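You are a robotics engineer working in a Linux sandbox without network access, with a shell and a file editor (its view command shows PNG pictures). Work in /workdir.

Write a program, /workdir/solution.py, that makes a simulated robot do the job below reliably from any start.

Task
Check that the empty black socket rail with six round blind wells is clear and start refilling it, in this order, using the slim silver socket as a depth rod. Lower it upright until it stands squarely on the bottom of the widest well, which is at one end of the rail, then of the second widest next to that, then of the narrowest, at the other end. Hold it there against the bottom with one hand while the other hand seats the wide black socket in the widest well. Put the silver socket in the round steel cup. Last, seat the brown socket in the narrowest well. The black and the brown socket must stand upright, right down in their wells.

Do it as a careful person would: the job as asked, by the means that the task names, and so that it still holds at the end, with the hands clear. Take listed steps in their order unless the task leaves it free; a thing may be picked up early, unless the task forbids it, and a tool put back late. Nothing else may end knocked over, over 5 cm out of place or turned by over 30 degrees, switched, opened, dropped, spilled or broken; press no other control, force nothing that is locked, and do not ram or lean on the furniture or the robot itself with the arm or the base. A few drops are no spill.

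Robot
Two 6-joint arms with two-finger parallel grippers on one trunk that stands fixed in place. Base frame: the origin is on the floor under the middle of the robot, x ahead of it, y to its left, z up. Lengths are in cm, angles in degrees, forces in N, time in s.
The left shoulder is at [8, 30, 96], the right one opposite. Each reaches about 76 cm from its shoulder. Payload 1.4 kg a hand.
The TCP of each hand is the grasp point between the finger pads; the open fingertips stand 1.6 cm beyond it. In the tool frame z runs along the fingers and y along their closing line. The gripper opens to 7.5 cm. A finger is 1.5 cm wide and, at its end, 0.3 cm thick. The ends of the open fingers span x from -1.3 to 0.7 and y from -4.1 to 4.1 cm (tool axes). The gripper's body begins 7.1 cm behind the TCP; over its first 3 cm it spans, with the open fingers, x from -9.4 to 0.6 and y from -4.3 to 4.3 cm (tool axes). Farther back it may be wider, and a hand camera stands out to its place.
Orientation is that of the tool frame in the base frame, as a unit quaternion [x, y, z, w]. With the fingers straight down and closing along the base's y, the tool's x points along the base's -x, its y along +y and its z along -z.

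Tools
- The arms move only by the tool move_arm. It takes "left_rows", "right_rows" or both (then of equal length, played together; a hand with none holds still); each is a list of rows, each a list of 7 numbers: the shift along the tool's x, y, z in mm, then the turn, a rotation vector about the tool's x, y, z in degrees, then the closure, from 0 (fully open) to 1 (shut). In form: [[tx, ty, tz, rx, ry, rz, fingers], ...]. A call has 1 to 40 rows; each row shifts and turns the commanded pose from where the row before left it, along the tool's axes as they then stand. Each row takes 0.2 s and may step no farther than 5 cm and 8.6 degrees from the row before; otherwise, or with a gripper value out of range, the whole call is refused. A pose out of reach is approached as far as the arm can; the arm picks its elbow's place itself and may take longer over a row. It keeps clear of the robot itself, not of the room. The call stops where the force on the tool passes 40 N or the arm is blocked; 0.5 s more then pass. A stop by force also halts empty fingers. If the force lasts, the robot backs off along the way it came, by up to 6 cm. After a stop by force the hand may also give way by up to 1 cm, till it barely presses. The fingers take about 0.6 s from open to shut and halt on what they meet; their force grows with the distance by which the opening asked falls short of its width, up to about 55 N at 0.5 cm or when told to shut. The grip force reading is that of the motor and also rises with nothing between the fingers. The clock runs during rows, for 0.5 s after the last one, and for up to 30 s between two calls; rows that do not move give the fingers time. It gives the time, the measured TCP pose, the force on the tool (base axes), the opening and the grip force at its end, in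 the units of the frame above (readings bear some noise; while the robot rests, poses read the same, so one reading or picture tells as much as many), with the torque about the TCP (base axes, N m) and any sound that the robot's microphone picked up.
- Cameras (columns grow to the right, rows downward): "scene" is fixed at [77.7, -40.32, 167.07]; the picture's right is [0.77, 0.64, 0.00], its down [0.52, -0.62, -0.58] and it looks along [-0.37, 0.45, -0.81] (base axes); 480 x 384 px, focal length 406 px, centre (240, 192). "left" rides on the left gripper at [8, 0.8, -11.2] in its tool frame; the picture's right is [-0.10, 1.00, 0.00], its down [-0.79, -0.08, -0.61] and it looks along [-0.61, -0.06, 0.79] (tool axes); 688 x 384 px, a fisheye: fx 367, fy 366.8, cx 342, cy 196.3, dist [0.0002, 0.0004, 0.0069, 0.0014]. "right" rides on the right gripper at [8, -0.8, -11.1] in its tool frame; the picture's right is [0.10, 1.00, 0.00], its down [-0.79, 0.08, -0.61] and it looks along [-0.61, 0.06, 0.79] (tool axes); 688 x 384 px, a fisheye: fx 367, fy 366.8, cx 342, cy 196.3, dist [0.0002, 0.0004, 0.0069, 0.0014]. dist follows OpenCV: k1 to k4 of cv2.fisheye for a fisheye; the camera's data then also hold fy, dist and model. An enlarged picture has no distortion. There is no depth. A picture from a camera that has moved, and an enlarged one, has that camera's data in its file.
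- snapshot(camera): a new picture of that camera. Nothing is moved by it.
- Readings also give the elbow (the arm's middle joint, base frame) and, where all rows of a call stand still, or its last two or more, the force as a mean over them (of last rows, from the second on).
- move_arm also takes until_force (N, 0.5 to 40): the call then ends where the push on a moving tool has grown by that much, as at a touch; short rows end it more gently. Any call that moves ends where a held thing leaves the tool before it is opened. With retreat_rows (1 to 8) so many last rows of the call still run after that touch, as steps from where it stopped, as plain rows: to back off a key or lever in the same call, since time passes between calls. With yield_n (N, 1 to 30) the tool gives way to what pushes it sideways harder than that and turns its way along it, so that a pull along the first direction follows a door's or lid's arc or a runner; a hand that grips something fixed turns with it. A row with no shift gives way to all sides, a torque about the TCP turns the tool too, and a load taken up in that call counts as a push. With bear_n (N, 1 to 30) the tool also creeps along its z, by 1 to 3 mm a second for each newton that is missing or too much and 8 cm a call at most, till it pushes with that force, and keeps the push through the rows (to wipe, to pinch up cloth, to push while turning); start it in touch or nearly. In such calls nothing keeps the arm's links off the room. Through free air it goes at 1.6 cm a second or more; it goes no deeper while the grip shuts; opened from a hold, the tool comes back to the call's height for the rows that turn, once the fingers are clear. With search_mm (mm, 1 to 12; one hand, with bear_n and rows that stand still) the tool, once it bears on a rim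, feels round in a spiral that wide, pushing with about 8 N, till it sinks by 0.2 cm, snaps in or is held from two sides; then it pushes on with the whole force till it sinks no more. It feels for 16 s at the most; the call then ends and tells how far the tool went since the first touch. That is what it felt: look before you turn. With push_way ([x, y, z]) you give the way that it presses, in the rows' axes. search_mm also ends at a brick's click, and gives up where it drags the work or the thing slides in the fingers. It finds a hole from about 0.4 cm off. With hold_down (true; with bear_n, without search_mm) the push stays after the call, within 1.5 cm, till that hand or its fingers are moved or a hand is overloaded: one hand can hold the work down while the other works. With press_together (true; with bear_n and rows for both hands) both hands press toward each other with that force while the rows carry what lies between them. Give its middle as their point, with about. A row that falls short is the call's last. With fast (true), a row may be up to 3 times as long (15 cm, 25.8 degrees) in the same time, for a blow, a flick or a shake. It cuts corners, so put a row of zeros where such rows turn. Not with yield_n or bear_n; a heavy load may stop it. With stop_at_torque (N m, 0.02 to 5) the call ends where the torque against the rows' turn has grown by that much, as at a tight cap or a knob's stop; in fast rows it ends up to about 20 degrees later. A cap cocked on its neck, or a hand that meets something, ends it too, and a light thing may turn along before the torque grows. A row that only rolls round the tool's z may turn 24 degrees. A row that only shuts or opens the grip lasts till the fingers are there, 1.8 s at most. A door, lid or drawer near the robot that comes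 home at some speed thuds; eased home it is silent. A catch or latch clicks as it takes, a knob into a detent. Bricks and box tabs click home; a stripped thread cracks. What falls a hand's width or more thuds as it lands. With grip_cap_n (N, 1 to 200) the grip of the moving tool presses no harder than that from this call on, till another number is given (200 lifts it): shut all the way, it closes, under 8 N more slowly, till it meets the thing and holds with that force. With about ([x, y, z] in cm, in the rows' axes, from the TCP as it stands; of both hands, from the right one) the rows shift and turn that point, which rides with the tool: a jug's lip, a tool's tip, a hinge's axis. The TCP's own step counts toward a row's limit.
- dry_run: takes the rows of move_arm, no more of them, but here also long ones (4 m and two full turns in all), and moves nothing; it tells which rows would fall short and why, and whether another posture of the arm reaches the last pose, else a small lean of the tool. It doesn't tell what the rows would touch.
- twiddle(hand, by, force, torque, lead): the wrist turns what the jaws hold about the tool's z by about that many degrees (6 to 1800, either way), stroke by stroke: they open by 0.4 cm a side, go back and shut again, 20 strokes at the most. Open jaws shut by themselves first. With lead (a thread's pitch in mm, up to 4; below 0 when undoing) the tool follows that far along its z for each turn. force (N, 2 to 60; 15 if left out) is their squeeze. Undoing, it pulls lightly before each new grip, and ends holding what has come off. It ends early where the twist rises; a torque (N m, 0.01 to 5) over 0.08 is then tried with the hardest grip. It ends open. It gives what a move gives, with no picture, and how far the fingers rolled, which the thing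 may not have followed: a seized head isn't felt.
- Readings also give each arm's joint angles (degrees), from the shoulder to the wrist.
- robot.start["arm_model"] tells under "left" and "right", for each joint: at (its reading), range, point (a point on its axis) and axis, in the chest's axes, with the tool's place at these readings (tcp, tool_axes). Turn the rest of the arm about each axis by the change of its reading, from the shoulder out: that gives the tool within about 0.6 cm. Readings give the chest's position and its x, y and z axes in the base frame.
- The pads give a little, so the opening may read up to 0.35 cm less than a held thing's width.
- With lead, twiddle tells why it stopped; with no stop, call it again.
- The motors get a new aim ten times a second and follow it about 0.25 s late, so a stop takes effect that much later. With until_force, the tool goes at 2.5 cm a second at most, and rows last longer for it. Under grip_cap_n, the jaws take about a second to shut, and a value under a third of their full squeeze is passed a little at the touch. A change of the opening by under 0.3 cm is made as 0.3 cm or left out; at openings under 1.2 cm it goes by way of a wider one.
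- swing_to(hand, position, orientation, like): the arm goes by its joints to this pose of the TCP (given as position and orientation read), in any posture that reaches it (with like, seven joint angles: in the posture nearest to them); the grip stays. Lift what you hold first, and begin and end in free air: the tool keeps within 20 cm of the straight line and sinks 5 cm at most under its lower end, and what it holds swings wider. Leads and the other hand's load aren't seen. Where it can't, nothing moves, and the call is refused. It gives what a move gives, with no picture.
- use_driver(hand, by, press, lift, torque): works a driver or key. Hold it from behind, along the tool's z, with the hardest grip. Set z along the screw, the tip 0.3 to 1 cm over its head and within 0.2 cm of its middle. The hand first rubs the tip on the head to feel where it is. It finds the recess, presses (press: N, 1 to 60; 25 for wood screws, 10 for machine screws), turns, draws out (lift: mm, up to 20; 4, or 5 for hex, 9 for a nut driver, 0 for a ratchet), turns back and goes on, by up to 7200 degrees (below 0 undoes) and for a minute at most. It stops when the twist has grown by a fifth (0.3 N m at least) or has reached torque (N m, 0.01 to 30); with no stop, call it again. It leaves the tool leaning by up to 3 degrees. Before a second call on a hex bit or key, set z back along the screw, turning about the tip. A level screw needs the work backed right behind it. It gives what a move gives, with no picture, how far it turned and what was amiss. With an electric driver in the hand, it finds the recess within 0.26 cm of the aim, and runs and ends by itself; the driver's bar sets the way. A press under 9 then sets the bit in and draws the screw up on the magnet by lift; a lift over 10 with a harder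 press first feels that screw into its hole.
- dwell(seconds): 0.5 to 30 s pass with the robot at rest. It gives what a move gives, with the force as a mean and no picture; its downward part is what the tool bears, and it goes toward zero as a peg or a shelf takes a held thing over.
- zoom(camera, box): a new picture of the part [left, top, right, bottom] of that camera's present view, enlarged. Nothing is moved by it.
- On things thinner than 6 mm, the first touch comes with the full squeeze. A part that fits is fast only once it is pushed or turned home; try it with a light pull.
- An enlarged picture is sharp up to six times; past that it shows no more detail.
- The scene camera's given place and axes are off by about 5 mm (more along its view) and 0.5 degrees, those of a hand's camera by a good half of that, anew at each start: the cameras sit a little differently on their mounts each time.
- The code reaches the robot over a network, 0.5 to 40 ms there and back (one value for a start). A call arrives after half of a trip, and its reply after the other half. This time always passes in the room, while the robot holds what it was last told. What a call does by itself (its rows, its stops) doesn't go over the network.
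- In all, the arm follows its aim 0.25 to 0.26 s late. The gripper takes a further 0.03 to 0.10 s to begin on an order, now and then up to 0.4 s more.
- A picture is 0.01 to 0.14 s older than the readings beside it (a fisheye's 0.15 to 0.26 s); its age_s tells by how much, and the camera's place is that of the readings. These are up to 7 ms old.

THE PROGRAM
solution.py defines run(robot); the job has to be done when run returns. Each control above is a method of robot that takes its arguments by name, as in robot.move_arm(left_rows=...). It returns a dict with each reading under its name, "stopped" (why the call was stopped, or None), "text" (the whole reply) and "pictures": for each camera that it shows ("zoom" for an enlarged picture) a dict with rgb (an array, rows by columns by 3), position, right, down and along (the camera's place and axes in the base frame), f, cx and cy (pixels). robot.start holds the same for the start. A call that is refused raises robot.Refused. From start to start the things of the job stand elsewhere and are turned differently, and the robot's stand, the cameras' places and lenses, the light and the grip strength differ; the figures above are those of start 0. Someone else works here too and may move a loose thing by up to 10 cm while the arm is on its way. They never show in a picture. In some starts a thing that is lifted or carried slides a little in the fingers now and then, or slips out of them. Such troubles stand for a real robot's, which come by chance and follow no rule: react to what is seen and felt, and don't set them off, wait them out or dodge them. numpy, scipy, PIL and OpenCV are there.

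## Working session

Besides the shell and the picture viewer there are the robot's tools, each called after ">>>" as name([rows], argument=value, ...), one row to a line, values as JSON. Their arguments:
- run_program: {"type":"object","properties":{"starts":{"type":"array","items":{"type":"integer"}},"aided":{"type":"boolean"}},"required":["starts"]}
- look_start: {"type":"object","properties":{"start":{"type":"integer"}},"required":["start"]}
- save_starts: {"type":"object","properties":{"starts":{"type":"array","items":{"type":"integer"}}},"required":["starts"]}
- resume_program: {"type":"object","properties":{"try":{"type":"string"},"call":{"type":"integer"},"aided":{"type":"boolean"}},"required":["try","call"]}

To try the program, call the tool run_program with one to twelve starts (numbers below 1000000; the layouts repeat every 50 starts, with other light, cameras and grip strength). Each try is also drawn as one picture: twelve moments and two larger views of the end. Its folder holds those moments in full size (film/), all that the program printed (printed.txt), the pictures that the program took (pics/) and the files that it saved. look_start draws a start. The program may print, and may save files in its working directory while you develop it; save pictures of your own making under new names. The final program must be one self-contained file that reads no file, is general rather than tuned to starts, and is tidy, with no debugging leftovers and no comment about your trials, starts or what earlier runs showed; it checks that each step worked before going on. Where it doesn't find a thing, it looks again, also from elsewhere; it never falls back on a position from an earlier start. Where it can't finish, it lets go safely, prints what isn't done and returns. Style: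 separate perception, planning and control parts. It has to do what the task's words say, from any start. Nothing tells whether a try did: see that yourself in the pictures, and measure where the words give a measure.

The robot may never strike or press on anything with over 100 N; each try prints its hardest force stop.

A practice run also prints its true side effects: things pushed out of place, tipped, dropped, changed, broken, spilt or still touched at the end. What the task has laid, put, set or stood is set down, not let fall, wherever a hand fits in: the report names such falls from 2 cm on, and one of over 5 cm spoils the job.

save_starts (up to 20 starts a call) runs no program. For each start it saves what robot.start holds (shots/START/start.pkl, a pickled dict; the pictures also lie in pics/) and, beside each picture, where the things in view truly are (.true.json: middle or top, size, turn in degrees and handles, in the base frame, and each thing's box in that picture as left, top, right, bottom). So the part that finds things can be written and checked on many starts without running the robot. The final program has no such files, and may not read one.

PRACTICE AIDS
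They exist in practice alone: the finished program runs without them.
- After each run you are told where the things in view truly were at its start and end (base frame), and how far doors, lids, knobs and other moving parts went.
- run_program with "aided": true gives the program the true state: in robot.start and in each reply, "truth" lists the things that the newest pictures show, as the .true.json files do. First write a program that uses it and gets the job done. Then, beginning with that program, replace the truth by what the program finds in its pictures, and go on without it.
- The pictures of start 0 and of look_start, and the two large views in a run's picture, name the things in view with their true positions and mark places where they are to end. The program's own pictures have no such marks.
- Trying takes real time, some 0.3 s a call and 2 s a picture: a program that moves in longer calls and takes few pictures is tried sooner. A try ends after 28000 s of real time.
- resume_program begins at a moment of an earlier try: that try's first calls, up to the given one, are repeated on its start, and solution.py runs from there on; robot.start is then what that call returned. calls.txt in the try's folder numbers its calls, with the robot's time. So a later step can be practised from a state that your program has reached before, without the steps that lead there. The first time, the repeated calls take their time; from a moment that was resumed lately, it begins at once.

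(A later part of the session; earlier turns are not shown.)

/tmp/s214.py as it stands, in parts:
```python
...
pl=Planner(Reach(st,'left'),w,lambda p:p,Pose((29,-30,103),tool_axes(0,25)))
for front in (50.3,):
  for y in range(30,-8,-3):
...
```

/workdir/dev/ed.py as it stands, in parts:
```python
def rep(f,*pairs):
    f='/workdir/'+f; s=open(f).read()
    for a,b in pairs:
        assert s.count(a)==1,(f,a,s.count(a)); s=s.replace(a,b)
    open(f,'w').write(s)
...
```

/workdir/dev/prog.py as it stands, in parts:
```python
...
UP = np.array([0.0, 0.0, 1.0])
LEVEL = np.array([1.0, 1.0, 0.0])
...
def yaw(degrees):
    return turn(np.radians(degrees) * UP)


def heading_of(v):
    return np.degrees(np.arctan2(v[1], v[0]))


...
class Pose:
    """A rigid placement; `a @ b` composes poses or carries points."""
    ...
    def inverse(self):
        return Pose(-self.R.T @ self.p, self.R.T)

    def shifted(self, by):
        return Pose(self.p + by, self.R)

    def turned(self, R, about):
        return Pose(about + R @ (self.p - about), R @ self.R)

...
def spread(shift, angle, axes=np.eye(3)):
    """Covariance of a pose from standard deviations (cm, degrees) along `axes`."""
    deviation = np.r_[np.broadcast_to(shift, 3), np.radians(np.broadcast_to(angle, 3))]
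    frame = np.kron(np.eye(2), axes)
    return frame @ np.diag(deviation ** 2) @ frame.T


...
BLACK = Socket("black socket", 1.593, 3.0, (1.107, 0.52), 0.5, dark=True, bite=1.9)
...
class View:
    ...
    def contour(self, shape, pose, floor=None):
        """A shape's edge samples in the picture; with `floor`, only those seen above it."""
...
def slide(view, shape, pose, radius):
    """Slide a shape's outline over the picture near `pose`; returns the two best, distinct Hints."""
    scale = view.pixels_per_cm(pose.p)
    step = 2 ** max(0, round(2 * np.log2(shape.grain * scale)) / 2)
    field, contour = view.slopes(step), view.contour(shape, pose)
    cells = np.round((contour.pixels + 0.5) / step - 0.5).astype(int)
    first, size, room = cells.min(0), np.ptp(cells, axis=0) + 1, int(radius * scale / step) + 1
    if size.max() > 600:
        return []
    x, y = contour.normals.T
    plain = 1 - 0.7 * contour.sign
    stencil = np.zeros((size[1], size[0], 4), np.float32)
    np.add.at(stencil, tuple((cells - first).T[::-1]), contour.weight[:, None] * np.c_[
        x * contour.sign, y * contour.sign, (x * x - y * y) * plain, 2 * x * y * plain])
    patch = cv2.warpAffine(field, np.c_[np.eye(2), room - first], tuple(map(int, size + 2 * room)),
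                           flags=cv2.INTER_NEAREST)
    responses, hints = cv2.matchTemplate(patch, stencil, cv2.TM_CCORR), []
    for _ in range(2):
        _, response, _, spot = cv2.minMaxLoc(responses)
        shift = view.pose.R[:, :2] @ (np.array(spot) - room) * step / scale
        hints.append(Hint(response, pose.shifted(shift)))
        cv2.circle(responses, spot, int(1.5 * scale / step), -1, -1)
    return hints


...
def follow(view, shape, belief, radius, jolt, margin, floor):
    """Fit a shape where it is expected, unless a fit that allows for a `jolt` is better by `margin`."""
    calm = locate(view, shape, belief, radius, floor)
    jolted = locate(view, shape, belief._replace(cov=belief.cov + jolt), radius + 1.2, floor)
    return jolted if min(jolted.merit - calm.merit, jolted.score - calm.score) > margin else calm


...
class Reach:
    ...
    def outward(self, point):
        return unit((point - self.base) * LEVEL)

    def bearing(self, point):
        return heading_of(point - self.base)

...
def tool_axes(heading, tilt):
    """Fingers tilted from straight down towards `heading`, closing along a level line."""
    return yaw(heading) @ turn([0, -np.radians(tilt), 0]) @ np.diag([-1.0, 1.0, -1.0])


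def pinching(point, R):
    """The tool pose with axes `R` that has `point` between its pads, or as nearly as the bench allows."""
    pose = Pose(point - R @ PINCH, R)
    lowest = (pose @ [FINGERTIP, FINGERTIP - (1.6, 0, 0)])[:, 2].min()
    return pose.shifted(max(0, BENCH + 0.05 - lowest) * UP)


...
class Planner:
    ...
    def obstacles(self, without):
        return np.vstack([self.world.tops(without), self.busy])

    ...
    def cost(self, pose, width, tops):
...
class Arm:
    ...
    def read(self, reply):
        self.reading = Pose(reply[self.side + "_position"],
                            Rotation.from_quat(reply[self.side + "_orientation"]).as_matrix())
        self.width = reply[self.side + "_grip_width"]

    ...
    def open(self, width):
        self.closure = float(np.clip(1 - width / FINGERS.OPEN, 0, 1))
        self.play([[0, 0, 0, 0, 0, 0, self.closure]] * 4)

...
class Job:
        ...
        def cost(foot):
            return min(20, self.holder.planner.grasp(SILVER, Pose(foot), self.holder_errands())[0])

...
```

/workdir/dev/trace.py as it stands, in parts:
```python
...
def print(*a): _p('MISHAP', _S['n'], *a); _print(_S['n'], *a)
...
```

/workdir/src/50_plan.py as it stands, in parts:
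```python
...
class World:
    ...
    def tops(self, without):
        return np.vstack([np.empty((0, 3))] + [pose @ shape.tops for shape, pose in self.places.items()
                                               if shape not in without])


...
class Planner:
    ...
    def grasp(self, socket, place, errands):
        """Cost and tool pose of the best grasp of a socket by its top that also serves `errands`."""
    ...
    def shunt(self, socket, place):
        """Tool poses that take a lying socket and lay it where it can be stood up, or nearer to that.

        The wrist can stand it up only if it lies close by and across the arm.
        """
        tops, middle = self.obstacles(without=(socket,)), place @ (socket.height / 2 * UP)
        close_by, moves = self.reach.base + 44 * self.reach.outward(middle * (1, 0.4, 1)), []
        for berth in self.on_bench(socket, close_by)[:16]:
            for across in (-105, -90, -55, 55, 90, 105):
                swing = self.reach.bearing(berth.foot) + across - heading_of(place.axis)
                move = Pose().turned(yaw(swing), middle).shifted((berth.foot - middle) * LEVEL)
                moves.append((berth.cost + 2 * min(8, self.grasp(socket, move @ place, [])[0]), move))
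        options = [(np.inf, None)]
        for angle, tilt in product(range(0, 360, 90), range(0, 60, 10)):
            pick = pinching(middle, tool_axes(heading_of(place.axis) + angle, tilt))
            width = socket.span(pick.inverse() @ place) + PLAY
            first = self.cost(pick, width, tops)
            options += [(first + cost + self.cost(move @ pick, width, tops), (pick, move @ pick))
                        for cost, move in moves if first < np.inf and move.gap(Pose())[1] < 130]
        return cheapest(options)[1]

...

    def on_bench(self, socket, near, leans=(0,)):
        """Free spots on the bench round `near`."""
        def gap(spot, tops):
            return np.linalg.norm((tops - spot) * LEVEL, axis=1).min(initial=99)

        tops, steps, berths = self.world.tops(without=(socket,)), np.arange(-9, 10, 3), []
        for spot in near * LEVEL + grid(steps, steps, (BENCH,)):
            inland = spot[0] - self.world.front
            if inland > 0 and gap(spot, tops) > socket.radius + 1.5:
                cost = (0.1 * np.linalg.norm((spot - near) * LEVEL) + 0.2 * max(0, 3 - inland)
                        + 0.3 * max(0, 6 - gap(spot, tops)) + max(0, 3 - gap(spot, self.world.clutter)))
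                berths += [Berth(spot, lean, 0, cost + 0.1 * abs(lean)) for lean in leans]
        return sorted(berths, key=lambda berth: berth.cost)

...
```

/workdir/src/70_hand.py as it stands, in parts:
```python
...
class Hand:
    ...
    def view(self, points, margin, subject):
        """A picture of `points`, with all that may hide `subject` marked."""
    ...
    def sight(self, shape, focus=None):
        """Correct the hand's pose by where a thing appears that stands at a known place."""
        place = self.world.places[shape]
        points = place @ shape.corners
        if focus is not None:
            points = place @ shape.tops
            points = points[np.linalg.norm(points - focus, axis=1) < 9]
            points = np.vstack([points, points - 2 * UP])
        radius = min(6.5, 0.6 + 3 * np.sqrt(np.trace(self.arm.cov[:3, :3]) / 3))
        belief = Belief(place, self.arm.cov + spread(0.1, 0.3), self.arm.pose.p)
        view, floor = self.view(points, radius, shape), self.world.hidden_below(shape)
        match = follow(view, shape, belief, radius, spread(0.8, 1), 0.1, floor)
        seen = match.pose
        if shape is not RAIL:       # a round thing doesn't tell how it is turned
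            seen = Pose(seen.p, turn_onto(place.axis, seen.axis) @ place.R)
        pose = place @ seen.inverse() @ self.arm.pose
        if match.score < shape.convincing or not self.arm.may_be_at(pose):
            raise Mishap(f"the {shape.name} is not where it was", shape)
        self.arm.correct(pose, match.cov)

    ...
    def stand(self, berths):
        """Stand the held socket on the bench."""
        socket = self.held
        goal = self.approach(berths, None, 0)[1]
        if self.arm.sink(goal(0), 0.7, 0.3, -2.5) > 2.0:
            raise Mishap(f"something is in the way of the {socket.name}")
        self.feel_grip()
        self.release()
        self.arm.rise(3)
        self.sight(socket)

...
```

```bash
cd /workdir; python3 - <<'E'
import sys; sys.path.insert(0,'dev')
from ed import rep
rep('src/50_plan.py',
("for berth in self.on_bench(socket, close_by)[:16]:","for berth in self.on_bench(socket, close_by, within=21)[:50]:"),
("def on_bench(self, socket, near, leans=(0,)):","def on_bench(self, socket, near, leans=(0,), within=9):"),
("        tops, steps, berths = self.world.tops(without=(socket,)), np.arange(-9, 10, 3), []\n",
 "        tops, steps, berths = self.world.tops(without=(socket,)), np.arange(-within, within + 1, 3), []\n"))
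rep('src/70_hand.py',
("0.7, 0.3, -2.5) > 2.0:","0.7, 0.3, -3) > 3:"),
('''        match = follow(view, shape, belief, radius, spread(0.8, 1), 0.1, floor)
''','''        if isinstance(shape, Socket) and radius < 1.5 and view.contour(shape, place, floor).share < 0.25:
            return      # it is hidden from here, and the last look still holds
        match = follow(view, shape, belief, radius, spread(0.8, 1), 0.1, floor)
'''))
E
dev/build.sh >/dev/null; cat >> /tmp/s214.py <<'E'
t=time.time(); pose=Pose((53,3,86),yaw(60))@BLACK.fallen[0]; a,b=pl.shunt(BLACK,pose); print(a.p,b.p,time.time()-t); print(pl.grasp(BLACK,b@a.inverse()@pose,[pl.on_bench(BLACK,b.p,(0,-5,-10))])[0])
E
python3 /tmp/s214.py | tail -2; cat runs/02[6-9]*/trace.txt runs/03[01]*/trace.txt | grep -E "sight . (silver|black|brown)" | awk '{for(i=1;i<=NF;i++) if($i=="sh") print $(i+1)}' | sort -n | head -20 | tr '\n' ' '; timeout 500 python3 dev/t_lying.py "range(0,10)"
```

```text
[52.6  3.3 88.7] [52.3  4.5 88.7] 3.5378172397613525
inf
0.26 0.31 0.38 0.41 0.41 0.41 0.41 0.41 0.41 0.41 0.41 0.42 0.42 0.42 0.42 0.42 0.42 0.42 0.42 0.42 0 l sil r47 d-31 [t30 r46 d-108] up1.0 | r sil r56 d-172 [t30 r44 d-108] up1.8 | l bla r53 d-133 [t40 r43 d-107] up1.5 | r bro r44 d66 [t10 r46 d107] up1.6 4.8s
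1 l sil r47 d-40 [t20 r50 d-108] up1.0 | r sil r52 d-104 [t30 r51 d-108] up3.4 | l bla r64 d73 [t50 r46 d107] up2.4 | r bro r54 d121 [t40 r45 d107] up1.3 3.9s
2 l sil r42 d35 [t10 r46 d108] up1.1 | r sil r47 d-135 [t10 r42 d-108] up1.4 | l bla r52 d141 [t30 r47 d107] up1.4 | r bro r47 d-98 up3.4 0.2s
3 l sil r50 d-85 [t20 r51 d-108] up1.3 | r sil r46 d100 [t30 r41 d108] up1.0 | l bla r45 d137 [t20 r44 d107] up1.8 | r bro r59 d-133 [t40 r43 d-108] up1.5 4.6s
4 l sil r54 d-134 [t30 r50 d-108] up1.4 | r sil r58 d68 [t40 r44 d108] up1.0 | l bla r58 d-30 [t40 r43 d-92] up4.7 | r bro r48 d112 up1.3 0.1s
5 l sil r52 d-54 [t30 r50 d-108] up1.0 | r sil r55 d157 [t40 r50 d108] up1.6 | l bla r53 d56 [t30 r46 d107] up1.7 | r bro r57 d179 [t30 r43 d108] up1.3 3.7s
6 l sil r50 d-178 [t30 r47 d-108] up1.0 | r sil r48 d-84 [t0 r44 d-108] up2.6 | l bla r40 d-100 up1.4 | r bro r45 d158 [t40 r48 d107] up1.8 5.3s
7 l sil r46 d-123 up1.2 | r sil r62 d75 [t40 r50 d108] up1.6 | l bla r43 d-24 [t20 r48 d-107] up1.8 | r bro r47 d126 up3.1 0.1s
8 l sil r54 d-140 [t30 r49 d-108] up1.0 | r sil r54 d-69 [t30 r50 d-108] up1.3 | l bla r49 d-20 [t40 r46 d-107] up1.4 | r bro r52 d-63 [t30 r50 d-107] up1.3 4.2s
9 l sil r56 d-134 [t40 r49 d-108] up1.2 | r sil r43 d-76 [t40 r46 d-108] up4.0 | l bla r41 d-44 [t10 r44 d-107] up1.5 | r bro r52 d28 [t40 r44 d107] up2.2 3.5s
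{1: 35, 0: 5}
```

```bash
cd /workdir; python3 - <<'E'
s=open('/tmp/s214.py').read()
s=s[:s.index('for front in')]+'''
pose=Pose((53,3,86),yaw(60))@BLACK.fallen[0]; middle=pose@(1.5*UP); tops=pl.obstacles((BLACK,))
cb=pl.reach.base+44*pl.reach.outward(middle*(1,.4,1)); B=pl.on_bench(BLACK,cb,within=21)
print(cb,len(B)); 
for b in B[:50]:
    c=[pl.grasp(BLACK,Pose().turned(yaw(pl.reach.bearing(b.foot)+a-60),middle).shifted((b.foot-middle)*LEVEL)@pose,[])[0] for a in (-105,-90,-55,55,90,105)]
    if min(c)<20: print(b.foot,round(b.cost,1),np.array(c))
for angle in range(0,360,90):
    print(angle,np.array([pl.cost(pinching(middle,tool_axes(60+angle,t)),5.6,tops) for t in range(0,60,10)]))
'''
exec(s)
E
```

```text
[43.5  7.  96. ] 51
[55.5 19.  86. ] 1.7 [ 4.3  inf  inf  inf  inf 29.1]
[55.5 16.  86. ] 1.8 [ inf  inf  inf  inf  inf 12.5]
[52.5  7.  86. ] 1.9 [2.4 inf inf inf inf inf]
[52.5 22.  86. ] 1.9 [ 3.3  inf  inf  inf  inf 48.1]
[52.5 16.  86. ] 2.0 [ inf  inf  inf  inf  inf 10.7]
[55.5 25.  86. ] 2.2 [ 1.9  inf  inf  inf  inf 47.1]
[52.5 25.  86. ] 2.2 [ 3.3  inf  inf  inf  inf 46. ]
[55.5 28.  86. ] 2.4 [ 1.   inf  inf  inf  inf 46.3]
[52.5 28.  86. ] 2.4 [ 0.9  inf  inf  inf  inf 45.9]
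[58.5 28.  86. ] 2.6 [ 3.5  inf  inf  inf  inf 64. ]
0 [inf inf inf inf inf inf]
90 [inf inf inf inf inf inf]
180 [inf inf inf inf inf inf]
270 [inf inf inf  0.  0.  0.]
```

```bash
cd /workdir; python3 - <<'E'
import sys; sys.path.insert(0,'dev')
from ed import rep
rep('src/50_plan.py',
('''            for across in (-105, -90, -55, 55, 90, 105):
''','''            shift = (berth.foot - middle) * LEVEL
            detour = 8 + 0.3 * max(0, 15 - np.linalg.norm(shift))    # more may be possible farther off
            for across in (-105, -90, -55, 55, 90, 105):
'''),
(".shifted((berth.foot - middle) * LEVEL)\n",".shifted(shift)\n"),
("2 * min(8, self.grasp","2 * min(detour, self.grasp"))
E
dev/build.sh >/dev/null; python3 - <<'E'
s=open('/tmp/s214.py').read()
s=s[:s.index('for front in')]+'''
for a0 in (60,0,120,200,290):
  pose=Pose((53,3,86),yaw(a0))@BLACK.fallen[0]
  for i in range(4):
    c=pl.grasp(BLACK,pose,[pl.on_bench(BLACK,pose.p,(0,-5,-10))])[0]; print(pose.p,round(heading_of(pose.axis)),round(c,1),end=' | ')
    if c<8: break
    a,b=pl.shunt(BLACK,pose); pose=b@a.inverse()@pose
  print()
'''
exec(s)
E
awk 'length>110' src/*.py; dev/build.sh
```

```text
[52.2  1.7 87.6] 60 inf | [51.4 18.  87.6] 42 inf | [51.6  3.4 87.6] -87 inf | [52.5 28.7 87.6] -108 1.6 | 
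[51.5  3.  87.6] 0 inf | [51.4 18.  87.6] 42 inf | [51.6  3.4 87.6] -87 inf | [52.5 28.7 87.6] -108 1.6 | 
[53.8  1.7 87.6] 120 inf | [56.  26.4 87.6] -111 3.8 | 
[54.4  3.5 87.6] -160 inf | [53.  29.4 87.6] -107 1.5 | 
[52.5  4.4 87.6] -70 inf | [53.  29.4 87.6] -107 1.5 | 
1627 dev/prog.py
```

>>> run_program(starts=[202,203,204,205,206,207,208,209,210,211,212,213], aided=true)

```text
start 202: the program ran to its end; ended at 420 s after 341 calls; force stops 0; side effects: none; picture: runs/035_start202/film.png
truly, at the start (base frame, cm): deep socket middle [39.6, 3.5, 88.5], turned 10.0 degrees; 21 mm well of the 14 to 21 mm rail top [62.0, 11.9, 86.4], turned -120.0 degrees; 19 mm well of the 14 to 21 mm rail top [60.2, 8.8, 86.4], turned -120.0 degrees; 14 mm well of the 14 to 21 mm rail top [53.8, -2.3, 86.4], turned -120.0 degrees; impact socket middle [55.7, 25.1, 87.5], turned 59.0 degrees; steel parts cup middle [52.9, -28.5, 88.5], turned -79.0 degrees; wrench socket middle [42.4, -2.7, 88.0], turned 6.0 degrees; angle iron middle [39.5, -31.3, 87.5], turned -90.0 degrees; box of staples middle [41.5, 41.0, 87.7], turned -80.0 degrees; wire wheel middle [53.0, 49.5, 98.5], turned to 0.0 degrees (shut 0.0, open 360.0); tape measure middle [53.9, -41.8, 89.5], turned -50.0 degrees; wire wheel eye shield middle [43.4, 49.5, 107.3], turned to -0.0 degrees (shut 0.0, open 70.0); socket rail middle [58.0, 5.0, 87.1], turned -120.0 degrees; grinder switch middle [46.1, 61.0, 89.6], turned to -0.0 degrees (shut 0.0, open 50.0); bench grinder cord middle [80.1, 41.2, 90.0]
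truly, at the end (base frame, cm): deep socket middle [53.1, -28.6, 88.8], turned -32.0 degrees; 21 mm well of the 14 to 21 mm rail top [61.9, 11.9, 86.4], turned -120.0 degrees; 19 mm well of the 14 to 21 mm rail top [60.1, 8.8, 86.4], turned -120.0 degrees; 14 mm well of the 14 to 21 mm rail top [53.7, -2.3, 86.4], turned -120.0 degrees; impact socket middle [62.1, 11.8, 87.9], turned 56.0 degrees; steel parts cup middle [52.9, -28.5, 88.5], turned -79.0 degrees; wrench socket middle [53.7, -2.2, 88.4], turned -2.0 degrees; angle iron middle [39.5, -31.3, 87.5], turned -90.0 degrees; box of staples middle [41.5, 41.0, 87.7], turned -80.0 degrees; wire wheel eye shield middle [43.4, 49.5, 107.3], turned to -0.0 degrees (shut 0.0, open 70.0); tape measure middle [53.9, -41.8, 89.5], turned -50.0 degrees; wire wheel middle [53.0, 49.5, 98.5], turned to 0.0 degrees (shut 0.0, open 360.0); grinder switch middle [46.1, 61.0, 89.6], turned to -0.0 degrees (shut 0.0, open 50.0); socket rail middle [57.9, 5.0, 87.1], turned -120.0 degrees
truly, parts that move: wire wheel turns from 0 (shut) to 360 (open) degrees: 0 at the start, 0 to 0 on the way, 0 at the end; wire wheel eye shield turns from 0 (shut) to 70 (open) degrees: -0 at the start, -0 to -0 on the way, -0 at the end; grinder switch turns from 0 (shut) to 50 (open) degrees: -0 at the start, -0 to -0 on the way, -0 at the end; grinding wheel eye shield turns from 0 (shut) to 70 (open) degrees: -0 at the start, -0 to -0 on the way, -0 at the end
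179 Mishap: the black socket is not where it was.

start 203: the program ran to its end; ended at 429 s after 384 calls; force stops 0; side effects: none; picture: runs/035_start203/film.png
truly, at the start (base frame, cm): deep socket middle [41.9, -1.5, 88.5], turned 161.0 degrees; 21 mm well of the 14 to 21 mm rail top [62.0, 1.9, 86.4], turned -120.0 degrees; 19 mm well of the 14 to 21 mm rail top [60.2, -1.2, 86.4], turned -120.0 degrees; 14 mm well of the 14 to 21 mm rail top [53.8, -12.3, 86.4], turned -120.0 degrees; impact socket middle [39.1, 3.1, 87.5], turned -121.0 degrees; steel parts cup middle [54.6, -34.6, 88.5], turned 76.0 degrees; wrench socket middle [55.4, -22.2, 88.0], turned -141.0 degrees; box of staples middle [41.5, 31.0, 87.7], turned -80.0 degrees; angle iron middle [39.5, -41.3, 87.5], turned -90.0 degrees; grinder switch middle [46.1, 51.0, 89.6], turned to -0.0 degrees (shut 0.0, open 50.0); wire wheel middle [53.0, 39.5, 98.5], turned to 0.0 degrees (shut 0.0, open 360.0); tape measure middle [53.9, -51.8, 89.5], turned -50.0 degrees; socket rail middle [58.0, -5.0, 87.1], turned -120.0 degrees; grinding wheel middle [53.0, 62.5, 98.5], turned to 0.0 degrees (shut 0.0, open 360.0)
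truly, at the end (base frame, cm): deep socket middle [54.6, -34.6, 88.8], turned 111.0 degrees; 21 mm well of the 14 to 21 mm rail top [62.4, 2.0, 86.4], turned -122.0 degrees; 19 mm well of the 14 to 21 mm rail top [60.5, -1.1, 86.4], turned -122.0 degrees; 14 mm well of the 14 to 21 mm rail top [53.7, -12.1, 86.4], turned -122.0 degrees; impact socket middle [62.3, 2.1, 87.9], turned -114.0 degrees; steel parts cup middle [54.6, -34.6, 88.5], turned 76.0 degrees; wrench socket middle [53.8, -12.1, 88.4], turned -129.0 degrees; box of staples middle [41.5, 31.0, 87.7], turned -80.0 degrees; angle iron middle [39.5, -41.3, 87.5], turned -90.0 degrees; wire wheel middle [53.0, 39.5, 98.5], turned to 0.0 degrees (shut 0.0, open 360.0); grinder switch middle [46.1, 51.0, 89.6], turned to -0.0 degrees (shut 0.0, open 50.0); tape measure middle [53.9, -51.8, 89.5], turned -50.0 degrees; socket rail middle [58.2, -4.8, 87.1], turned -122.0 degrees; grinding wheel middle [53.0, 62.5, 98.5], turned to 0.0 degrees (shut 0.0, open 360.0)
truly, parts that move: grinder switch turns from 0 (shut) to 50 (open) degrees: -0 at the start, -0 to -0 on the way, -0 at the end; wire wheel turns from 0 (shut) to 360 (open) degrees: 0 at the start, 0 to 0 on the way, 0 at the end; grinding wheel turns from 0 (shut) to 360 (open) degrees: 0 at the start, 0 to 0 on the way, 0 at the end

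start 204: the program ran to its end; ended at 431 s after 372 calls; force stops 0; side effects: none; picture: runs/035_start204/film.png
truly, at the start (base frame, cm): deep socket middle [45.5, 1.1, 88.5], turned 163.0 degrees; 21 mm well of the 14 to 21 mm rail top [67.0, 1.9, 86.4], turned -120.0 degrees; 19 mm well of the 14 to 21 mm rail top [65.2, -1.2, 86.4], turned -120.0 degrees; 14 mm well of the 14 to 21 mm rail top [58.8, -12.3, 86.4], turned -120.0 degrees; impact socket middle [55.2, 10.0, 87.5], turned 151.0 degrees; steel parts cup middle [58.7, -34.2, 88.5], turned 96.0 degrees; wrench socket middle [49.9, -9.6, 88.0], turned -39.0 degrees; angle iron middle [44.5, -41.3, 87.5], turned -90.0 degrees; box of staples middle [46.5, 31.0, 87.7], turned -80.0 degrees; tape measure middle [58.9, -51.8, 89.5], turned -50.0 degrees; grinder switch middle [51.1, 51.0, 89.6], turned to -0.0 degrees (shut 0.0, open 50.0); wire wheel middle [58.0, 39.5, 98.5], turned to 0.0 degrees (shut 0.0, open 360.0); socket rail middle [63.0, -5.0, 87.1], turned -120.0 degrees; grinding wheel middle [58.0, 62.5, 98.5], turned to 0.0 degrees (shut 0.0, open 360.0)
truly, at the end (base frame, cm): deep socket middle [58.9, -34.3, 88.8], turned 87.0 degrees; 21 mm well of the 14 to 21 mm rail top [66.8, 1.8, 86.4], turned -120.0 degrees; 19 mm well of the 14 to 21 mm rail top [65.0, -1.4, 86.4], turned -120.0 degrees; 14 mm well of the 14 to 21 mm rail top [58.6, -12.5, 86.4], turned -120.0 degrees; impact socket middle [66.6, 1.8, 87.9], turned 174.0 degrees; steel parts cup middle [58.7, -34.2, 88.5], turned 96.0 degrees; wrench socket middle [58.6, -12.5, 88.4], turned -46.0 degrees; wire wheel eye shield middle [48.4, 39.5, 107.3], turned to -0.0 degrees (shut 0.0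, open 70.0); box of staples middle [46.5, 31.0, 87.7], turned -80.0 degrees; angle iron middle [44.5, -41.3, 87.5], turned -90.0 degrees; wire wheel middle [58.0, 39.5, 98.5], turned to 0.0 degrees (shut 0.0, open 360.0); grinder switch middle [51.1, 51.0, 89.6], turned to -0.0 degrees (shut 0.0, open 50.0); tape measure middle [58.9, -51.8, 89.5], turned -50.0 degrees; grinding wheel middle [58.0, 62.5, 98.5], turned to 0.0 degrees (shut 0.0, open 360.0); socket rail middle [62.8, -5.2, 87.1], turned -120.0 degrees
truly, parts that move: grinder switch turns from 0 (shut) to 50 (open) degrees: -0 at the start, -0 to -0 on the way, -0 at the end; wire wheel turns from 0 (shut) to 360 (open) degrees: 0 at the start, 0 to 0 on the way, 0 at the end; grinding wheel turns from 0 (shut) to 360 (open) degrees: 0 at the start, 0 to 0 on the way, 0 at the end; wire wheel eye shield turns from 0 (shut) to 70 (open) degrees: -0 at the start, -0 to -0 on the way, -0 at the end

start 205: the program ran to its end; ended at 383 s after 328 calls; force stops 0; side effects: none; picture: runs/035_start205/film.png
truly, at the start (base frame, cm): deep socket middle [44.1, 1.2, 88.5], turned -72.0 degrees; 21 mm well of the 14 to 21 mm rail top [62.0, 6.9, 86.4], turned -120.0 degrees; 19 mm well of the 14 to 21 mm rail top [60.2, 3.8, 86.4], turned -120.0 degrees; 14 mm well of the 14 to 21 mm rail top [53.8, -7.3, 86.4], turned -120.0 degrees; impact socket middle [60.7, 22.8, 87.5], turned 148.0 degrees; steel parts cup middle [73.5, -19.0, 88.5], turned -148.0 degrees; wrench socket middle [60.0, -20.3, 88.0], turned 156.0 degrees; angle iron middle [39.5, -36.3, 87.5], turned -90.0 degrees; box of staples middle [41.5, 36.0, 87.7], turned -80.0 degrees; wire wheel eye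 shield middle [43.4, 44.5, 107.3], turned to -0.0 degrees (shut 0.0, open 70.0); wire wheel middle [53.0, 44.5, 98.5], turned to 0.0 degrees (shut 0.0, open 360.0); tape measure middle [53.9, -46.8, 89.5], turned -50.0 degrees; grinder switch middle [46.1, 56.0, 89.6], turned to -0.0 degrees (shut 0.0, open 50.0); socket rail middle [58.0, 0.0, 87.1], turned -120.0 degrees
truly, at the end (base frame, cm): deep socket middle [73.5, -19.1, 88.8], turned -86.0 degrees; 21 mm well of the 14 to 21 mm rail top [62.0, 6.8, 86.4], turned -120.0 degrees; 19 mm well of the 14 to 21 mm rail top [60.2, 3.7, 86.4], turned -120.0 degrees; 14 mm well of the 14 to 21 mm rail top [53.7, -7.4, 86.4], turned -120.0 degrees; impact socket middle [61.9, 6.9, 87.9], turned 131.0 degrees; steel parts cup middle [73.5, -19.0, 88.5], turned -148.0 degrees; wrench socket middle [53.7, -7.4, 88.4], turned 171.0 degrees; wire wheel eye shield middle [43.4, 44.5, 107.3], turned to -0.0 degrees (shut 0.0, open 70.0); angle iron middle [39.5, -36.3, 87.5], turned -90.0 degrees; box of staples middle [41.5, 36.0, 87.7], turned -80.0 degrees; wire wheel middle [53.0, 44.5, 98.5], turned to 0.0 degrees (shut 0.0, open 360.0); tape measure middle [53.9, -46.8, 89.5], turned -50.0 degrees; grinder switch middle [46.1, 56.0, 89.6], turned to -0.0 degrees (shut 0.0, open 50.0); socket rail middle [58.0, -0.1, 87.1], turned -120.0 degrees
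truly, parts that move: wire wheel eye shield turns from 0 (shut) to 70 (open) degrees: -0 at the start, -0 to -0 on the way, -0 at the end; wire wheel turns from 0 (shut) to 360 (open) degrees: 0 at the start, 0 to 0 on the way, 0 at the end; grinder switch turns from 0 (shut) to 50 (open) degrees: -0 at the start, -0 to -0 on the way, -0 at the end

start 206: the program ran to its end; ended at 350 s after 305 calls; force stops 0; side effects: none; picture: runs/035_start206/film.png
truly, at the start (base frame, cm): deep socket middle [38.1, -5.8, 88.5], turned 86.0 degrees; 21 mm well of the 14 to 21 mm rail top [57.0, 6.9, 86.4], turned -120.0 degrees; 19 mm well of the 14 to 21 mm rail top [55.2, 3.8, 86.4], turned -120.0 degrees; 14 mm well of the 14 to 21 mm rail top [48.8, -7.3, 86.4], turned -120.0 degrees; impact socket middle [38.8, 21.6, 87.5], turned 58.0 degrees; steel parts cup middle [58.5, -26.4, 88.5], turned 26.0 degrees; wrench socket middle [41.6, -16.0, 88.0], turned 5.0 degrees; angle iron middle [34.5, -36.3, 87.5], turned -90.0 degrees; box of staples middle [36.5, 36.0, 87.7], turned -80.0 degrees; wire wheel middle [48.0, 44.5, 98.5], turned to 0.0 degrees (shut 0.0, open 360.0); tape measure middle [48.9, -46.8, 89.5], turned -50.0 degrees; bench grinder cord middle [75.1, 36.2, 90.0]; socket rail middle [53.0, 0.0, 87.1], turned -120.0 degrees; ratchet strap middle [76.4, -36.9, 89.5], turned -60.0 degrees; grinding wheel middle [48.0, 67.5, 98.5], turned to 0.0 degrees (shut 0.0, open 360.0); bench grinder plug middle [86.7, 27.0, 110.0], turned -90.0 degrees
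truly, at the end (base frame, cm): deep socket middle [58.5, -26.5, 88.8], turned 67.0 degrees; 21 mm well of the 14 to 21 mm rail top [57.1, 7.0, 86.4], turned -120.0 degrees; 19 mm well of the 14 to 21 mm rail top [55.3, 3.9, 86.4], turned -120.0 degrees; 14 mm well of the 14 to 21 mm rail top [49.0, -7.3, 86.4], turned -120.0 degrees; impact socket middle [57.0, 6.9, 87.9], turned 47.0 degrees; steel parts cup middle [58.5, -26.4, 88.5], turned 26.0 degrees; wrench socket middle [48.8, -7.4, 88.4], turned 11.0 degrees; wire wheel eye shield middle [38.4, 44.5, 107.3], turned to -0.0 degrees (shut 0.0, open 70.0); box of staples middle [36.5, 36.0, 87.7], turned -80.0 degrees; angle iron middle [34.5, -36.3, 87.5], turned -90.0 degrees; wire wheel middle [48.0, 44.5, 98.5], turned to 0.0 degrees (shut 0.0, open 360.0); tape measure middle [48.9, -46.8, 89.5], turned -50.0 degrees; grinding wheel eye shield middle [38.4, 67.5, 107.3], turned to -0.0 degrees (shut 0.0, open 70.0); socket rail middle [53.1, 0.1, 87.1], turned -120.0 degrees; grinding wheel middle [48.0, 67.5, 98.5], turned to 0.0 degrees (shut 0.0, open 360.0)
truly, parts that move: wire wheel turns from 0 (shut) to 360 (open) degrees: 0 at the start, 0 to 0 on the way, 0 at the end; grinding wheel turns from 0 (shut) to 360 (open) degrees: 0 at the start, 0 to 0 on the way, 0 at the end; grinding wheel eye shield turns from 0 (shut) to 70 (open) degrees: -0 at the start, -0 to -0 on the way, -0 at the end; wire wheel eye shield turns from 0 (shut) to 70 (open) degrees: -0 at the start, -0 to -0 on the way, -0 at the end

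start 207: the program ran to its end; ended at 418 s after 344 calls; force stops 0; side effects: none; picture: runs/035_start207/film.png
truly, at the start (base frame, cm): deep socket middle [49.0, 13.0, 88.5], turned 86.0 degrees; 21 mm well of the 14 to 21 mm rail top [67.0, 11.9, 86.4], turned -120.0 degrees; 19 mm well of the 14 to 21 mm rail top [65.2, 8.8, 86.4], turned -120.0 degrees; 14 mm well of the 14 to 21 mm rail top [58.8, -2.3, 86.4], turned -120.0 degrees; impact socket middle [47.9, 30.6, 87.5], turned 5.0 degrees; steel parts cup middle [79.9, -18.4, 88.5], turned -176.0 degrees; wrench socket middle [46.9, -8.8, 88.0], turned 97.0 degrees; angle iron middle [44.5, -31.3, 87.5], turned -90.0 degrees; box of staples middle [46.5, 41.0, 87.7], turned -80.0 degrees; tape measure middle [58.9, -41.8, 89.5], turned -50.0 degrees; wire wheel eye shield middle [48.4, 49.5, 107.3], turned to -0.0 degrees (shut 0.0, open 70.0); wire wheel middle [58.0, 49.5, 98.5], turned to 0.0 degrees (shut 0.0, open 360.0); grinder switch middle [51.1, 61.0, 89.6], turned to -0.0 degrees (shut 0.0, open 50.0); socket rail middle [63.0, 5.0, 87.1], turned -120.0 degrees
truly, at the end (base frame, cm): deep socket middle [76.6, -18.8, 88.8], turned 42.0 degrees; 21 mm well of the 14 to 21 mm rail top [67.2, 11.7, 86.4], turned -121.0 degrees; 19 mm well of the 14 to 21 mm rail top [65.3, 8.6, 86.4], turned -121.0 degrees; 14 mm well of the 14 to 21 mm rail top [58.7, -2.4, 86.4], turned -121.0 degrees; impact socket middle [67.2, 11.8, 87.9], turned -13.0 degrees; steel parts cup middle [79.5, -18.5, 88.5], turned -175.0 degrees; wrench socket middle [58.5, -2.4, 88.4], turned 96.0 degrees; angle iron middle [44.5, -31.3, 87.5], turned -90.0 degrees; box of staples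 middle [46.5, 41.0, 87.7], turned -80.0 degrees; wire wheel eye shield middle [48.4, 49.5, 107.3], turned to -0.0 degrees (shut 0.0, open 70.0); tape measure middle [58.9, -41.8, 89.5], turned -50.0 degrees; wire wheel middle [58.0, 49.5, 98.5], turned to 0.0 degrees (shut 0.0, open 360.0); grinder switch middle [51.1, 61.0, 89.6], turned to -0.0 degrees (shut 0.0, open 50.0)
truly, parts that move: wire wheel eye shield turns from 0 (shut) to 70 (open) degrees: -0 at the start, -0 to -0 on the way, -0 at the end; wire wheel turns from 0 (shut) to 360 (open) degrees: 0 at the start, 0 to 0 on the way, 0 at the end; grinder switch turns from 0 (shut) to 50 (open) degrees: -0 at the start, -0 to -0 on the way, -0 at the end

start 208: the program ran to its end; ended at 416 s after 352 calls; force stops 0; side effects: none; picture: runs/035_start208/film.png
truly, at the start (base frame, cm): deep socket middle [46.2, -1.1, 88.5], turned 115.0 degrees; 21 mm well of the 14 to 21 mm rail top [67.0, 6.9, 86.4], turned -120.0 degrees; 19 mm well of the 14 to 21 mm rail top [65.2, 3.8, 86.4], turned -120.0 degrees; 14 mm well of the 14 to 21 mm rail top [58.8, -7.3, 86.4], turned -120.0 degrees; impact socket middle [55.4, 15.8, 87.5], turned 115.0 degrees; steel parts cup middle [78.0, -21.4, 88.5], turned 70.0 degrees; wrench socket middle [51.9, -27.3, 88.0], turned -74.0 degrees; angle iron middle [44.5, -36.3, 87.5], turned -90.0 degrees; box of staples middle [46.9, 36.0, 87.7], turned -79.0 degrees; wire wheel eye shield middle [48.4, 44.5, 107.3], turned to -0.0 degrees (shut 0.0, open 70.0); wire wheel middle [58.0, 44.5, 98.5], turned to 0.0 degrees (shut 0.0, open 360.0); tape measure middle [58.9, -46.8, 89.5], turned -50.0 degrees; grinder switch middle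 [51.1, 56.0, 89.6], turned to -0.0 degrees (shut 0.0, open 50.0); socket rail middle [63.0, 0.0, 87.1], turned -120.0 degrees; grinding wheel eye shield middle [48.4, 67.5, 107.3], turned to -0.0 degrees (shut 0.0, open 70.0); grinding wheel middle [58.0, 67.5, 98.5], turned to 0.0 degrees (shut 0.0, open 360.0)
truly, at the end (base frame, cm): deep socket middle [75.1, -21.9, 88.8], turned 79.0 degrees; 21 mm well of the 14 to 21 mm rail top [66.9, 6.8, 86.4], turned -120.0 degrees; 19 mm well of the 14 to 21 mm rail top [65.1, 3.6, 86.4], turned -120.0 degrees; 14 mm well of the 14 to 21 mm rail top [58.7, -7.5, 86.4], turned -120.0 degrees; impact socket middle [67.0, 6.6, 87.9], turned 111.0 degrees; steel parts cup middle [78.0, -21.4, 88.5], turned 70.0 degrees; wrench socket middle [58.8, -7.4, 88.4], turned -54.0 degrees; angle iron middle [44.5, -36.3, 87.5], turned -90.0 degrees; wire wheel eye shield middle [48.4, 44.5, 107.3], turned to -0.0 degrees (shut 0.0, open 70.0); box of staples middle [46.9, 36.0, 87.7], turned -79.0 degrees; wire wheel middle [58.0, 44.5, 98.5], turned to 0.0 degrees (shut 0.0, open 360.0); tape measure middle [58.9, -46.8, 89.5], turned -50.0 degrees; grinder switch middle [51.1, 56.0, 89.6], turned to -0.0 degrees (shut 0.0, open 50.0); grinding wheel eye shield middle [48.4, 67.5, 107.3], turned to -0.0 degrees (shut 0.0, open 70.0)
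truly, parts that move: wire wheel eye shield turns from 0 (shut) to 70 (open) degrees: -0 at the start, -0 to -0 on the way, -0 at the end; wire wheel turns from 0 (shut) to 360 (open) degrees: 0 at the start, 0 to 0 on the way, 0 at the end; grinder switch turns from 0 (shut) to 50 (open) degrees: -0 at the start, -0 to -0 on the way, -0 at the end; grinding wheel eye shield turns from 0 (shut) to 70 (open) degrees: -0 at the start, -0 to -0 on the way, -0 at the end; grinding wheel turns from 0 (shut) to 360 (open) degrees: 0 at the start, 0 to 0 on the way, 0 at the end

start 209: the program ran to its end; ended at 349 s after 316 calls; force stops 0; side effects: none; picture: runs/035_start209/film.png
truly, at the start (base frame, cm): deep socket middle [39.6, -8.8, 88.5], turned 4.0 degrees; 21 mm well of the 14 to 21 mm rail top [57.0, 6.9, 86.4], turned -120.0 degrees; 19 mm well of the 14 to 21 mm rail top [55.2, 3.8, 86.4], turned -120.0 degrees; 14 mm well of the 14 to 21 mm rail top [48.8, -7.3, 86.4], turned -120.0 degrees; impact socket middle [42.3, 4.8, 87.5], turned 59.0 degrees; steel parts cup middle [46.8, -25.2, 88.5], turned 78.0 degrees; wrench socket middle [57.2, -15.6, 88.0], turned -119.0 degrees; angle iron middle [34.5, -36.3, 87.5], turned -90.0 degrees; box of staples middle [36.5, 36.0, 87.7], turned -80.0 degrees; tape measure middle [48.9, -46.8, 89.5], turned -50.0 degrees; wire wheel middle [48.0, 44.5, 98.5], turned to 0.0 degrees (shut 0.0, open 360.0); wire wheel eye shield middle [38.4, 44.5, 107.3], turned to -0.0 degrees (shut 0.0, open 70.0); grinder switch middle [41.1, 56.0, 89.6], turned to -0.0 degrees (shut 0.0, open 50.0); socket rail middle [53.0, 0.0, 87.1], turned -120.0 degrees; grinding wheel middle [48.0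, 67.5, 98.5], turned to 0.0 degrees (shut 0.0, open 360.0); grinding wheel eye shield middle [38.4, 67.5, 107.3], turned to -0.0 degrees (shut 0.0, open 70.0)
truly, at the end (base frame, cm): deep socket middle [46.8, -25.3, 88.8], turned -19.0 degrees; 21 mm well of the 14 to 21 mm rail top [57.1, 7.0, 86.4], turned -120.0 degrees; 19 mm well of the 14 to 21 mm rail top [55.3, 3.8, 86.4], turned -120.0 degrees; 14 mm well of the 14 to 21 mm rail top [48.9, -7.3, 86.4], turned -120.0 degrees; impact socket middle [57.0, 7.1, 87.9], turned 69.0 degrees; steel parts cup middle [46.8, -25.2, 88.5], turned 78.0 degrees; wrench socket middle [48.8, -7.3, 88.4], turned -106.0 degrees; wire wheel eye shield middle [38.4, 44.5, 107.3], turned to -0.0 degrees (shut 0.0, open 70.0); box of staples middle [36.5, 36.0, 87.7], turned -80.0 degrees; angle iron middle [34.5, -36.3, 87.5], turned -90.0 degrees; wire wheel middle [48.0, 44.5, 98.5], turned to 0.0 degrees (shut 0.0, open 360.0); tape measure middle [48.9, -46.8, 89.5], turned -50.0 degrees; grinder switch middle [41.1, 56.0, 89.6], turned to -0.0 degrees (shut 0.0, open 50.0); grinding wheel eye shield middle [38.4, 67.5, 107.3], turned to -0.0 degrees (shut 0.0, open 70.0); socket rail middle [53.1, 0.0, 87.1], turned -120.0 degrees; grinding wheel middle [48.0, 67.5, 98.5], turned to 0.0 degrees (shut 0.0, open 360.0)
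truly, parts that move: wire wheel turns from 0 (shut) to 360 (open) degrees: 0 at the start, 0 to 0 on the way, 0 at the end; wire wheel eye shield turns from 0 (shut) to 70 (open) degrees: -0 at the start, -0 to -0 on the way, -0 at the end; grinder switch turns from 0 (shut) to 50 (open) degrees: -0 at the start, -0 to -0 on the way, -0 at the end; grinding wheel turns from 0 (shut) to 360 (open) degrees: 0 at the start, 0 to 0 on the way, 0 at the end; grinding wheel eye shield turns from 0 (shut) to 70 (open) degrees: -0 at the start, -0 to -0 on the way, -0 at the end

start 210: the program ran to its end; ended at 385 s after 336 calls; force stops 0; side effects: none; picture: runs/035_start210/film.png
truly, at the start (base frame, cm): deep socket middle [48.7, 7.5, 88.5], turned -48.0 degrees; 21 mm well of the 14 to 21 mm rail top [67.0, 11.9, 86.4], turned -120.0 degrees; 19 mm well of the 14 to 21 mm rail top [65.2, 8.8, 86.4], turned -120.0 degrees; 14 mm well of the 14 to 21 mm rail top [58.8, -2.3, 86.4], turned -120.0 degrees; impact socket middle [44.8, 13.7, 87.5], turned -144.0 degrees; steel parts cup middle [64.9, -16.6, 88.5], turned -121.0 degrees; wrench socket middle [44.9, 0.8, 88.0], turned 14.0 degrees; angle iron middle [44.5, -31.3, 87.5], turned -90.0 degrees; box of staples middle [46.5, 41.0, 87.7], turned -80.0 degrees; tape measure middle [58.9, -41.8, 89.5], turned -50.0 degrees; wire wheel eye shield middle [48.4, 49.5, 107.3], turned to -0.0 degrees (shut 0.0, open 70.0); wire wheel middle [58.0, 49.5, 98.5], turned to 0.0 degrees (shut 0.0, open 360.0); grinder switch middle [51.1, 61.0, 89.6], turned to -0.0 degrees (shut 0.0, open 50.0); socket rail middle [63.0, 5.0, 87.1], turned -120.0 degrees
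truly, at the end (base frame, cm): deep socket middle [65.0, -16.6, 88.8], turned -72.0 degrees; 21 mm well of the 14 to 21 mm rail top [67.0, 11.9, 86.4], turned -120.0 degrees; 19 mm well of the 14 to 21 mm rail top [65.2, 8.7, 86.4], turned -120.0 degrees; 14 mm well of the 14 to 21 mm rail top [58.8, -2.4, 86.4], turned -120.0 degrees; impact socket middle [67.0, 12.1, 87.9], turned -141.0 degrees; steel parts cup middle [64.9, -16.6, 88.5], turned -121.0 degrees; wrench socket middle [58.8, -2.5, 88.4], turned 3.0 degrees; angle iron middle [44.5, -31.3, 87.5], turned -90.0 degrees; box of staples middle [46.5, 41.0, 87.7], turned -80.0 degrees; wire wheel eye shield middle [48.4, 49.5, 107.3], turned to -0.0 degrees (shut 0.0, open 70.0); tape measure middle [58.9, -41.8, 89.5], turned -50.0 degrees; wire wheel middle [58.0, 49.5, 98.5], turned to 0.0 degrees (shut 0.0, open 360.0); grinder switch middle [51.1, 61.0, 89.6], turned to -0.0 degrees (shut 0.0, open 50.0)
truly, parts that move: wire wheel eye shield turns from 0 (shut) to 70 (open) degrees: -0 at the start, -0 to -0 on the way, -0 at the end; wire wheel turns from 0 (shut) to 360 (open) degrees: 0 at the start, 0 to 0 on the way, 0 at the end; grinder switch turns from 0 (shut) to 50 (open) degrees: -0 at the start, -0 to -0 on the way, -0 at the end; grinding wheel eye shield turns from 0 (shut) to 70 (open) degrees: -0 at the start, -0 to -0 on the way, -0 at the end

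start 211: the program ran to its end; ended at 415 s after 361 calls; force stops 0; side effects: none; picture: runs/035_start211/film.png
truly, at the start (base frame, cm): deep socket middle [51.5, -1.9, 88.5], turned -4.0 degrees; 21 mm well of the 14 to 21 mm rail top [67.0, 6.9, 86.4], turned -120.0 degrees; 19 mm well of the 14 to 21 mm rail top [65.2, 3.8, 86.4], turned -120.0 degrees; 14 mm well of the 14 to 21 mm rail top [58.8, -7.3, 86.4], turned -120.0 degrees; impact socket middle [47.9, 15.8, 87.5], turned -179.0 degrees; steel parts cup middle [71.1, -19.0, 88.5], turned 162.0 degrees; wrench socket middle [50.0, -22.1, 88.0], turned 70.0 degrees; angle iron middle [44.5, -36.3, 87.5], turned -90.0 degrees; box of staples middle [46.5, 36.0, 87.7], turned -80.0 degrees; wire wheel middle [58.0, 44.5, 98.5], turned to 0.0 degrees (shut 0.0, open 360.0); tape measure middle [58.9, -46.8, 89.5], turned -50.0 degrees; grinder switch middle [51.1, 56.0, 89.6], turned to -0.0 degrees (shut 0.0, open 50.0); socket rail middle [63.0, 0.0, 87.1], turned -120.0 degrees
truly, at the end (base frame, cm): deep socket middle [70.7, -19.5, 88.8], turned -28.0 degrees; 21 mm well of the 14 to 21 mm rail top [66.8, 6.6, 86.4], turned -120.0 degrees; 19 mm well of the 14 to 21 mm rail top [65.0, 3.5, 86.4], turned -120.0 degrees; 14 mm well of the 14 to 21 mm rail top [58.5, -7.6, 86.4], turned -120.0 degrees; impact socket middle [66.7, 6.6, 87.9], turned 179.0 degrees; steel parts cup middle [71.1, -19.2, 88.5], turned 164.0 degrees; wrench socket middle [58.3, -7.6, 88.4], turned 82.0 degrees; angle iron middle [44.5, -36.3, 87.5], turned -90.0 degrees; box of staples middle [46.5, 36.0, 87.7], turned -80.0 degrees; wire wheel eye shield middle [48.4, 44.5, 107.3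], turned to -0.0 degrees (shut 0.0, open 70.0); wire wheel middle [58.0, 44.5, 98.5], turned to 0.0 degrees (shut 0.0, open 360.0); tape measure middle [58.9, -46.8, 89.5], turned -50.0 degrees; grinder switch middle [51.1, 56.0, 89.6], turned to -0.0 degrees (shut 0.0, open 50.0)
truly, parts that move: wire wheel turns from 0 (shut) to 360 (open) degrees: 0 at the start, 0 to 0 on the way, 0 at the end; grinder switch turns from 0 (shut) to 50 (open) degrees: -0 at the start, -0 to -0 on the way, -0 at the end; wire wheel eye shield turns from 0 (shut) to 70 (open) degrees: -0 at the start, -0 to -0 on the way, -0 at the end
286 Mishap: the brown socket is not where it was.

start 212: the program ran to its end; ended at 388 s after 331 calls; force stops 0; side effects: none; picture: runs/035_start212/film.png
truly, at the start (base frame, cm): deep socket middle [40.6, 5.9, 88.5], turned 15.0 degrees; 21 mm well of the 14 to 21 mm rail top [62.0, 16.9, 86.4], turned -120.0 degrees; 19 mm well of the 14 to 21 mm rail top [60.2, 13.8, 86.4], turned -120.0 degrees; 14 mm well of the 14 to 21 mm rail top [53.8, 2.7, 86.4], turned -120.0 degrees; impact socket middle [40.2, 17.6, 87.5], turned -78.0 degrees; steel parts cup middle [63.3, -23.0, 88.5], turned 92.0 degrees; wrench socket middle [51.2, -18.0, 88.0], turned 108.0 degrees; angle iron middle [39.5, -26.3, 87.5], turned -90.0 degrees; box of staples middle [41.5, 46.0, 87.7], turned -80.0 degrees; tape measure middle [53.9, -36.8, 89.5], turned -50.0 degrees; socket rail middle [58.0, 10.0, 87.1], turned -120.0 degrees; wire wheel middle [53.0, 54.5, 98.5], turned to 0.0 degrees (shut 0.0, open 360.0); wire wheel eye shield middle [43.4, 54.5, 107.3], turned to -0.0 degrees (shut 0.0, open 70.0); bench grinder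 cord middle [80.1, 46.2, 90.0]
truly, at the end (base frame, cm): deep socket middle [63.2, -23.0, 88.8], turned -23.0 degrees; 21 mm well of the 14 to 21 mm rail top [62.1, 16.9, 86.4], turned -120.0 degrees; 19 mm well of the 14 to 21 mm rail top [60.3, 13.7, 86.4], turned -120.0 degrees; 14 mm well of the 14 to 21 mm rail top [53.8, 2.7, 86.4], turned -120.0 degrees; impact socket middle [62.3, 16.9, 87.9], turned -84.0 degrees; steel parts cup middle [63.3, -23.0, 88.5], turned 92.0 degrees; wrench socket middle [53.7, 2.7, 88.4], turned 128.0 degrees; angle iron middle [39.5, -26.3, 87.5], turned -90.0 degrees; box of staples middle [41.5, 46.0, 87.7], turned -80.0 degrees; wire wheel eye shield middle [43.4, 54.5, 107.3], turned to -0.0 degrees (shut 0.0, open 70.0); tape measure middle [53.9, -36.8, 89.5], turned -50.0 degrees; wire wheel middle [53.0, 54.5, 98.5], turned to 0.0 degrees (shut 0.0, open 360.0); socket rail middle [58.1, 10.0, 87.1], turned -120.0 degrees
truly, parts that move: wire wheel turns from 0 (shut) to 360 (open) degrees: 0 at the start, 0 to 0 on the way, 0 at the end; wire wheel eye shield turns from 0 (shut) to 70 (open) degrees: -0 at the start, -0 to -0 on the way, -0 at the end

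start 213: the program ran to its end; ended at 399 s after 340 calls; force stops 0; side effects: none; picture: runs/035_start213/film.png
truly, at the start (base frame, cm): deep socket middle [37.8, -9.9, 88.5], turned 110.0 degrees; 21 mm well of the 14 to 21 mm rail top [62.0, 1.9, 86.4], turned -120.0 degrees; 19 mm well of the 14 to 21 mm rail top [60.2, -1.2, 86.4], turned -120.0 degrees; 14 mm well of the 14 to 21 mm rail top [53.8, -12.3, 86.4], turned -120.0 degrees; impact socket middle [38.1, 14.8, 87.5], turned 126.0 degrees; steel parts cup middle [67.5, -22.0, 88.5], turned -7.0 degrees; wrench socket middle [41.4, -15.0, 88.0], turned -77.0 degrees; box of staples middle [41.5, 31.0, 87.7], turned -80.0 degrees; angle iron middle [39.5, -41.3, 87.5], turned -90.0 degrees; grinder switch middle [46.1, 51.0, 89.6], turned to -0.0 degrees (shut 0.0, open 50.0); wire wheel middle [53.0, 39.5, 98.5], turned to 0.0 degrees (shut 0.0, open 360.0); tape measure middle [53.9, -51.8, 89.5], turned -50.0 degrees; socket rail middle [58.0, -5.0, 87.1], turned -120.0 degrees; grinding wheel middle [53.0, 62.5, 98.5], turned to 0.0 degrees (shut 0.0, open 360.0)
truly, at the end (base frame, cm): deep socket middle [67.5, -22.1, 88.8], turned 89.0 degrees; 21 mm well of the 14 to 21 mm rail top [62.1, 1.6, 86.4], turned -121.0 degrees; 19 mm well of the 14 to 21 mm rail top [60.2, -1.5, 86.4], turned -121.0 degrees; 14 mm well of the 14 to 21 mm rail top [53.7, -12.6, 86.4], turned -121.0 degrees; impact socket middle [62.0, 1.5, 87.9], turned 125.0 degrees; steel parts cup middle [67.5, -22.0, 88.5], turned -7.0 degrees; wrench socket middle [53.7, -12.6, 88.4], turned -75.0 degrees; box of staples middle [41.5, 31.0, 87.7], turned -80.0 degrees; angle iron middle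 [39.5, -41.3, 87.5], turned -90.0 degrees; wire wheel middle [53.0, 39.5, 98.5], turned to 0.0 degrees (shut 0.0, open 360.0); grinder switch middle [46.1, 51.0, 89.6], turned to -0.0 degrees (shut 0.0, open 50.0); tape measure middle [53.9, -51.8, 89.5], turned -50.0 degrees; socket rail middle [58.0, -5.3, 87.1], turned -121.0 degrees; grinding wheel middle [53.0, 62.5, 98.5], turned to 0.0 degrees (shut 0.0, open 360.0)
truly, parts that move: grinder switch turns from 0 (shut) to 50 (open) degrees: -0 at the start, -0 to -0 on the way, -0 at the end; wire wheel turns from 0 (shut) to 360 (open) degrees: 0 at the start, 0 to 0 on the way, 0 at the end; grinding wheel turns from 0 (shut) to 360 (open) degrees: 0 at the start, 0 to 0 on the way, 0 at the end
274 Mishap: the brown socket is not where it was.
```

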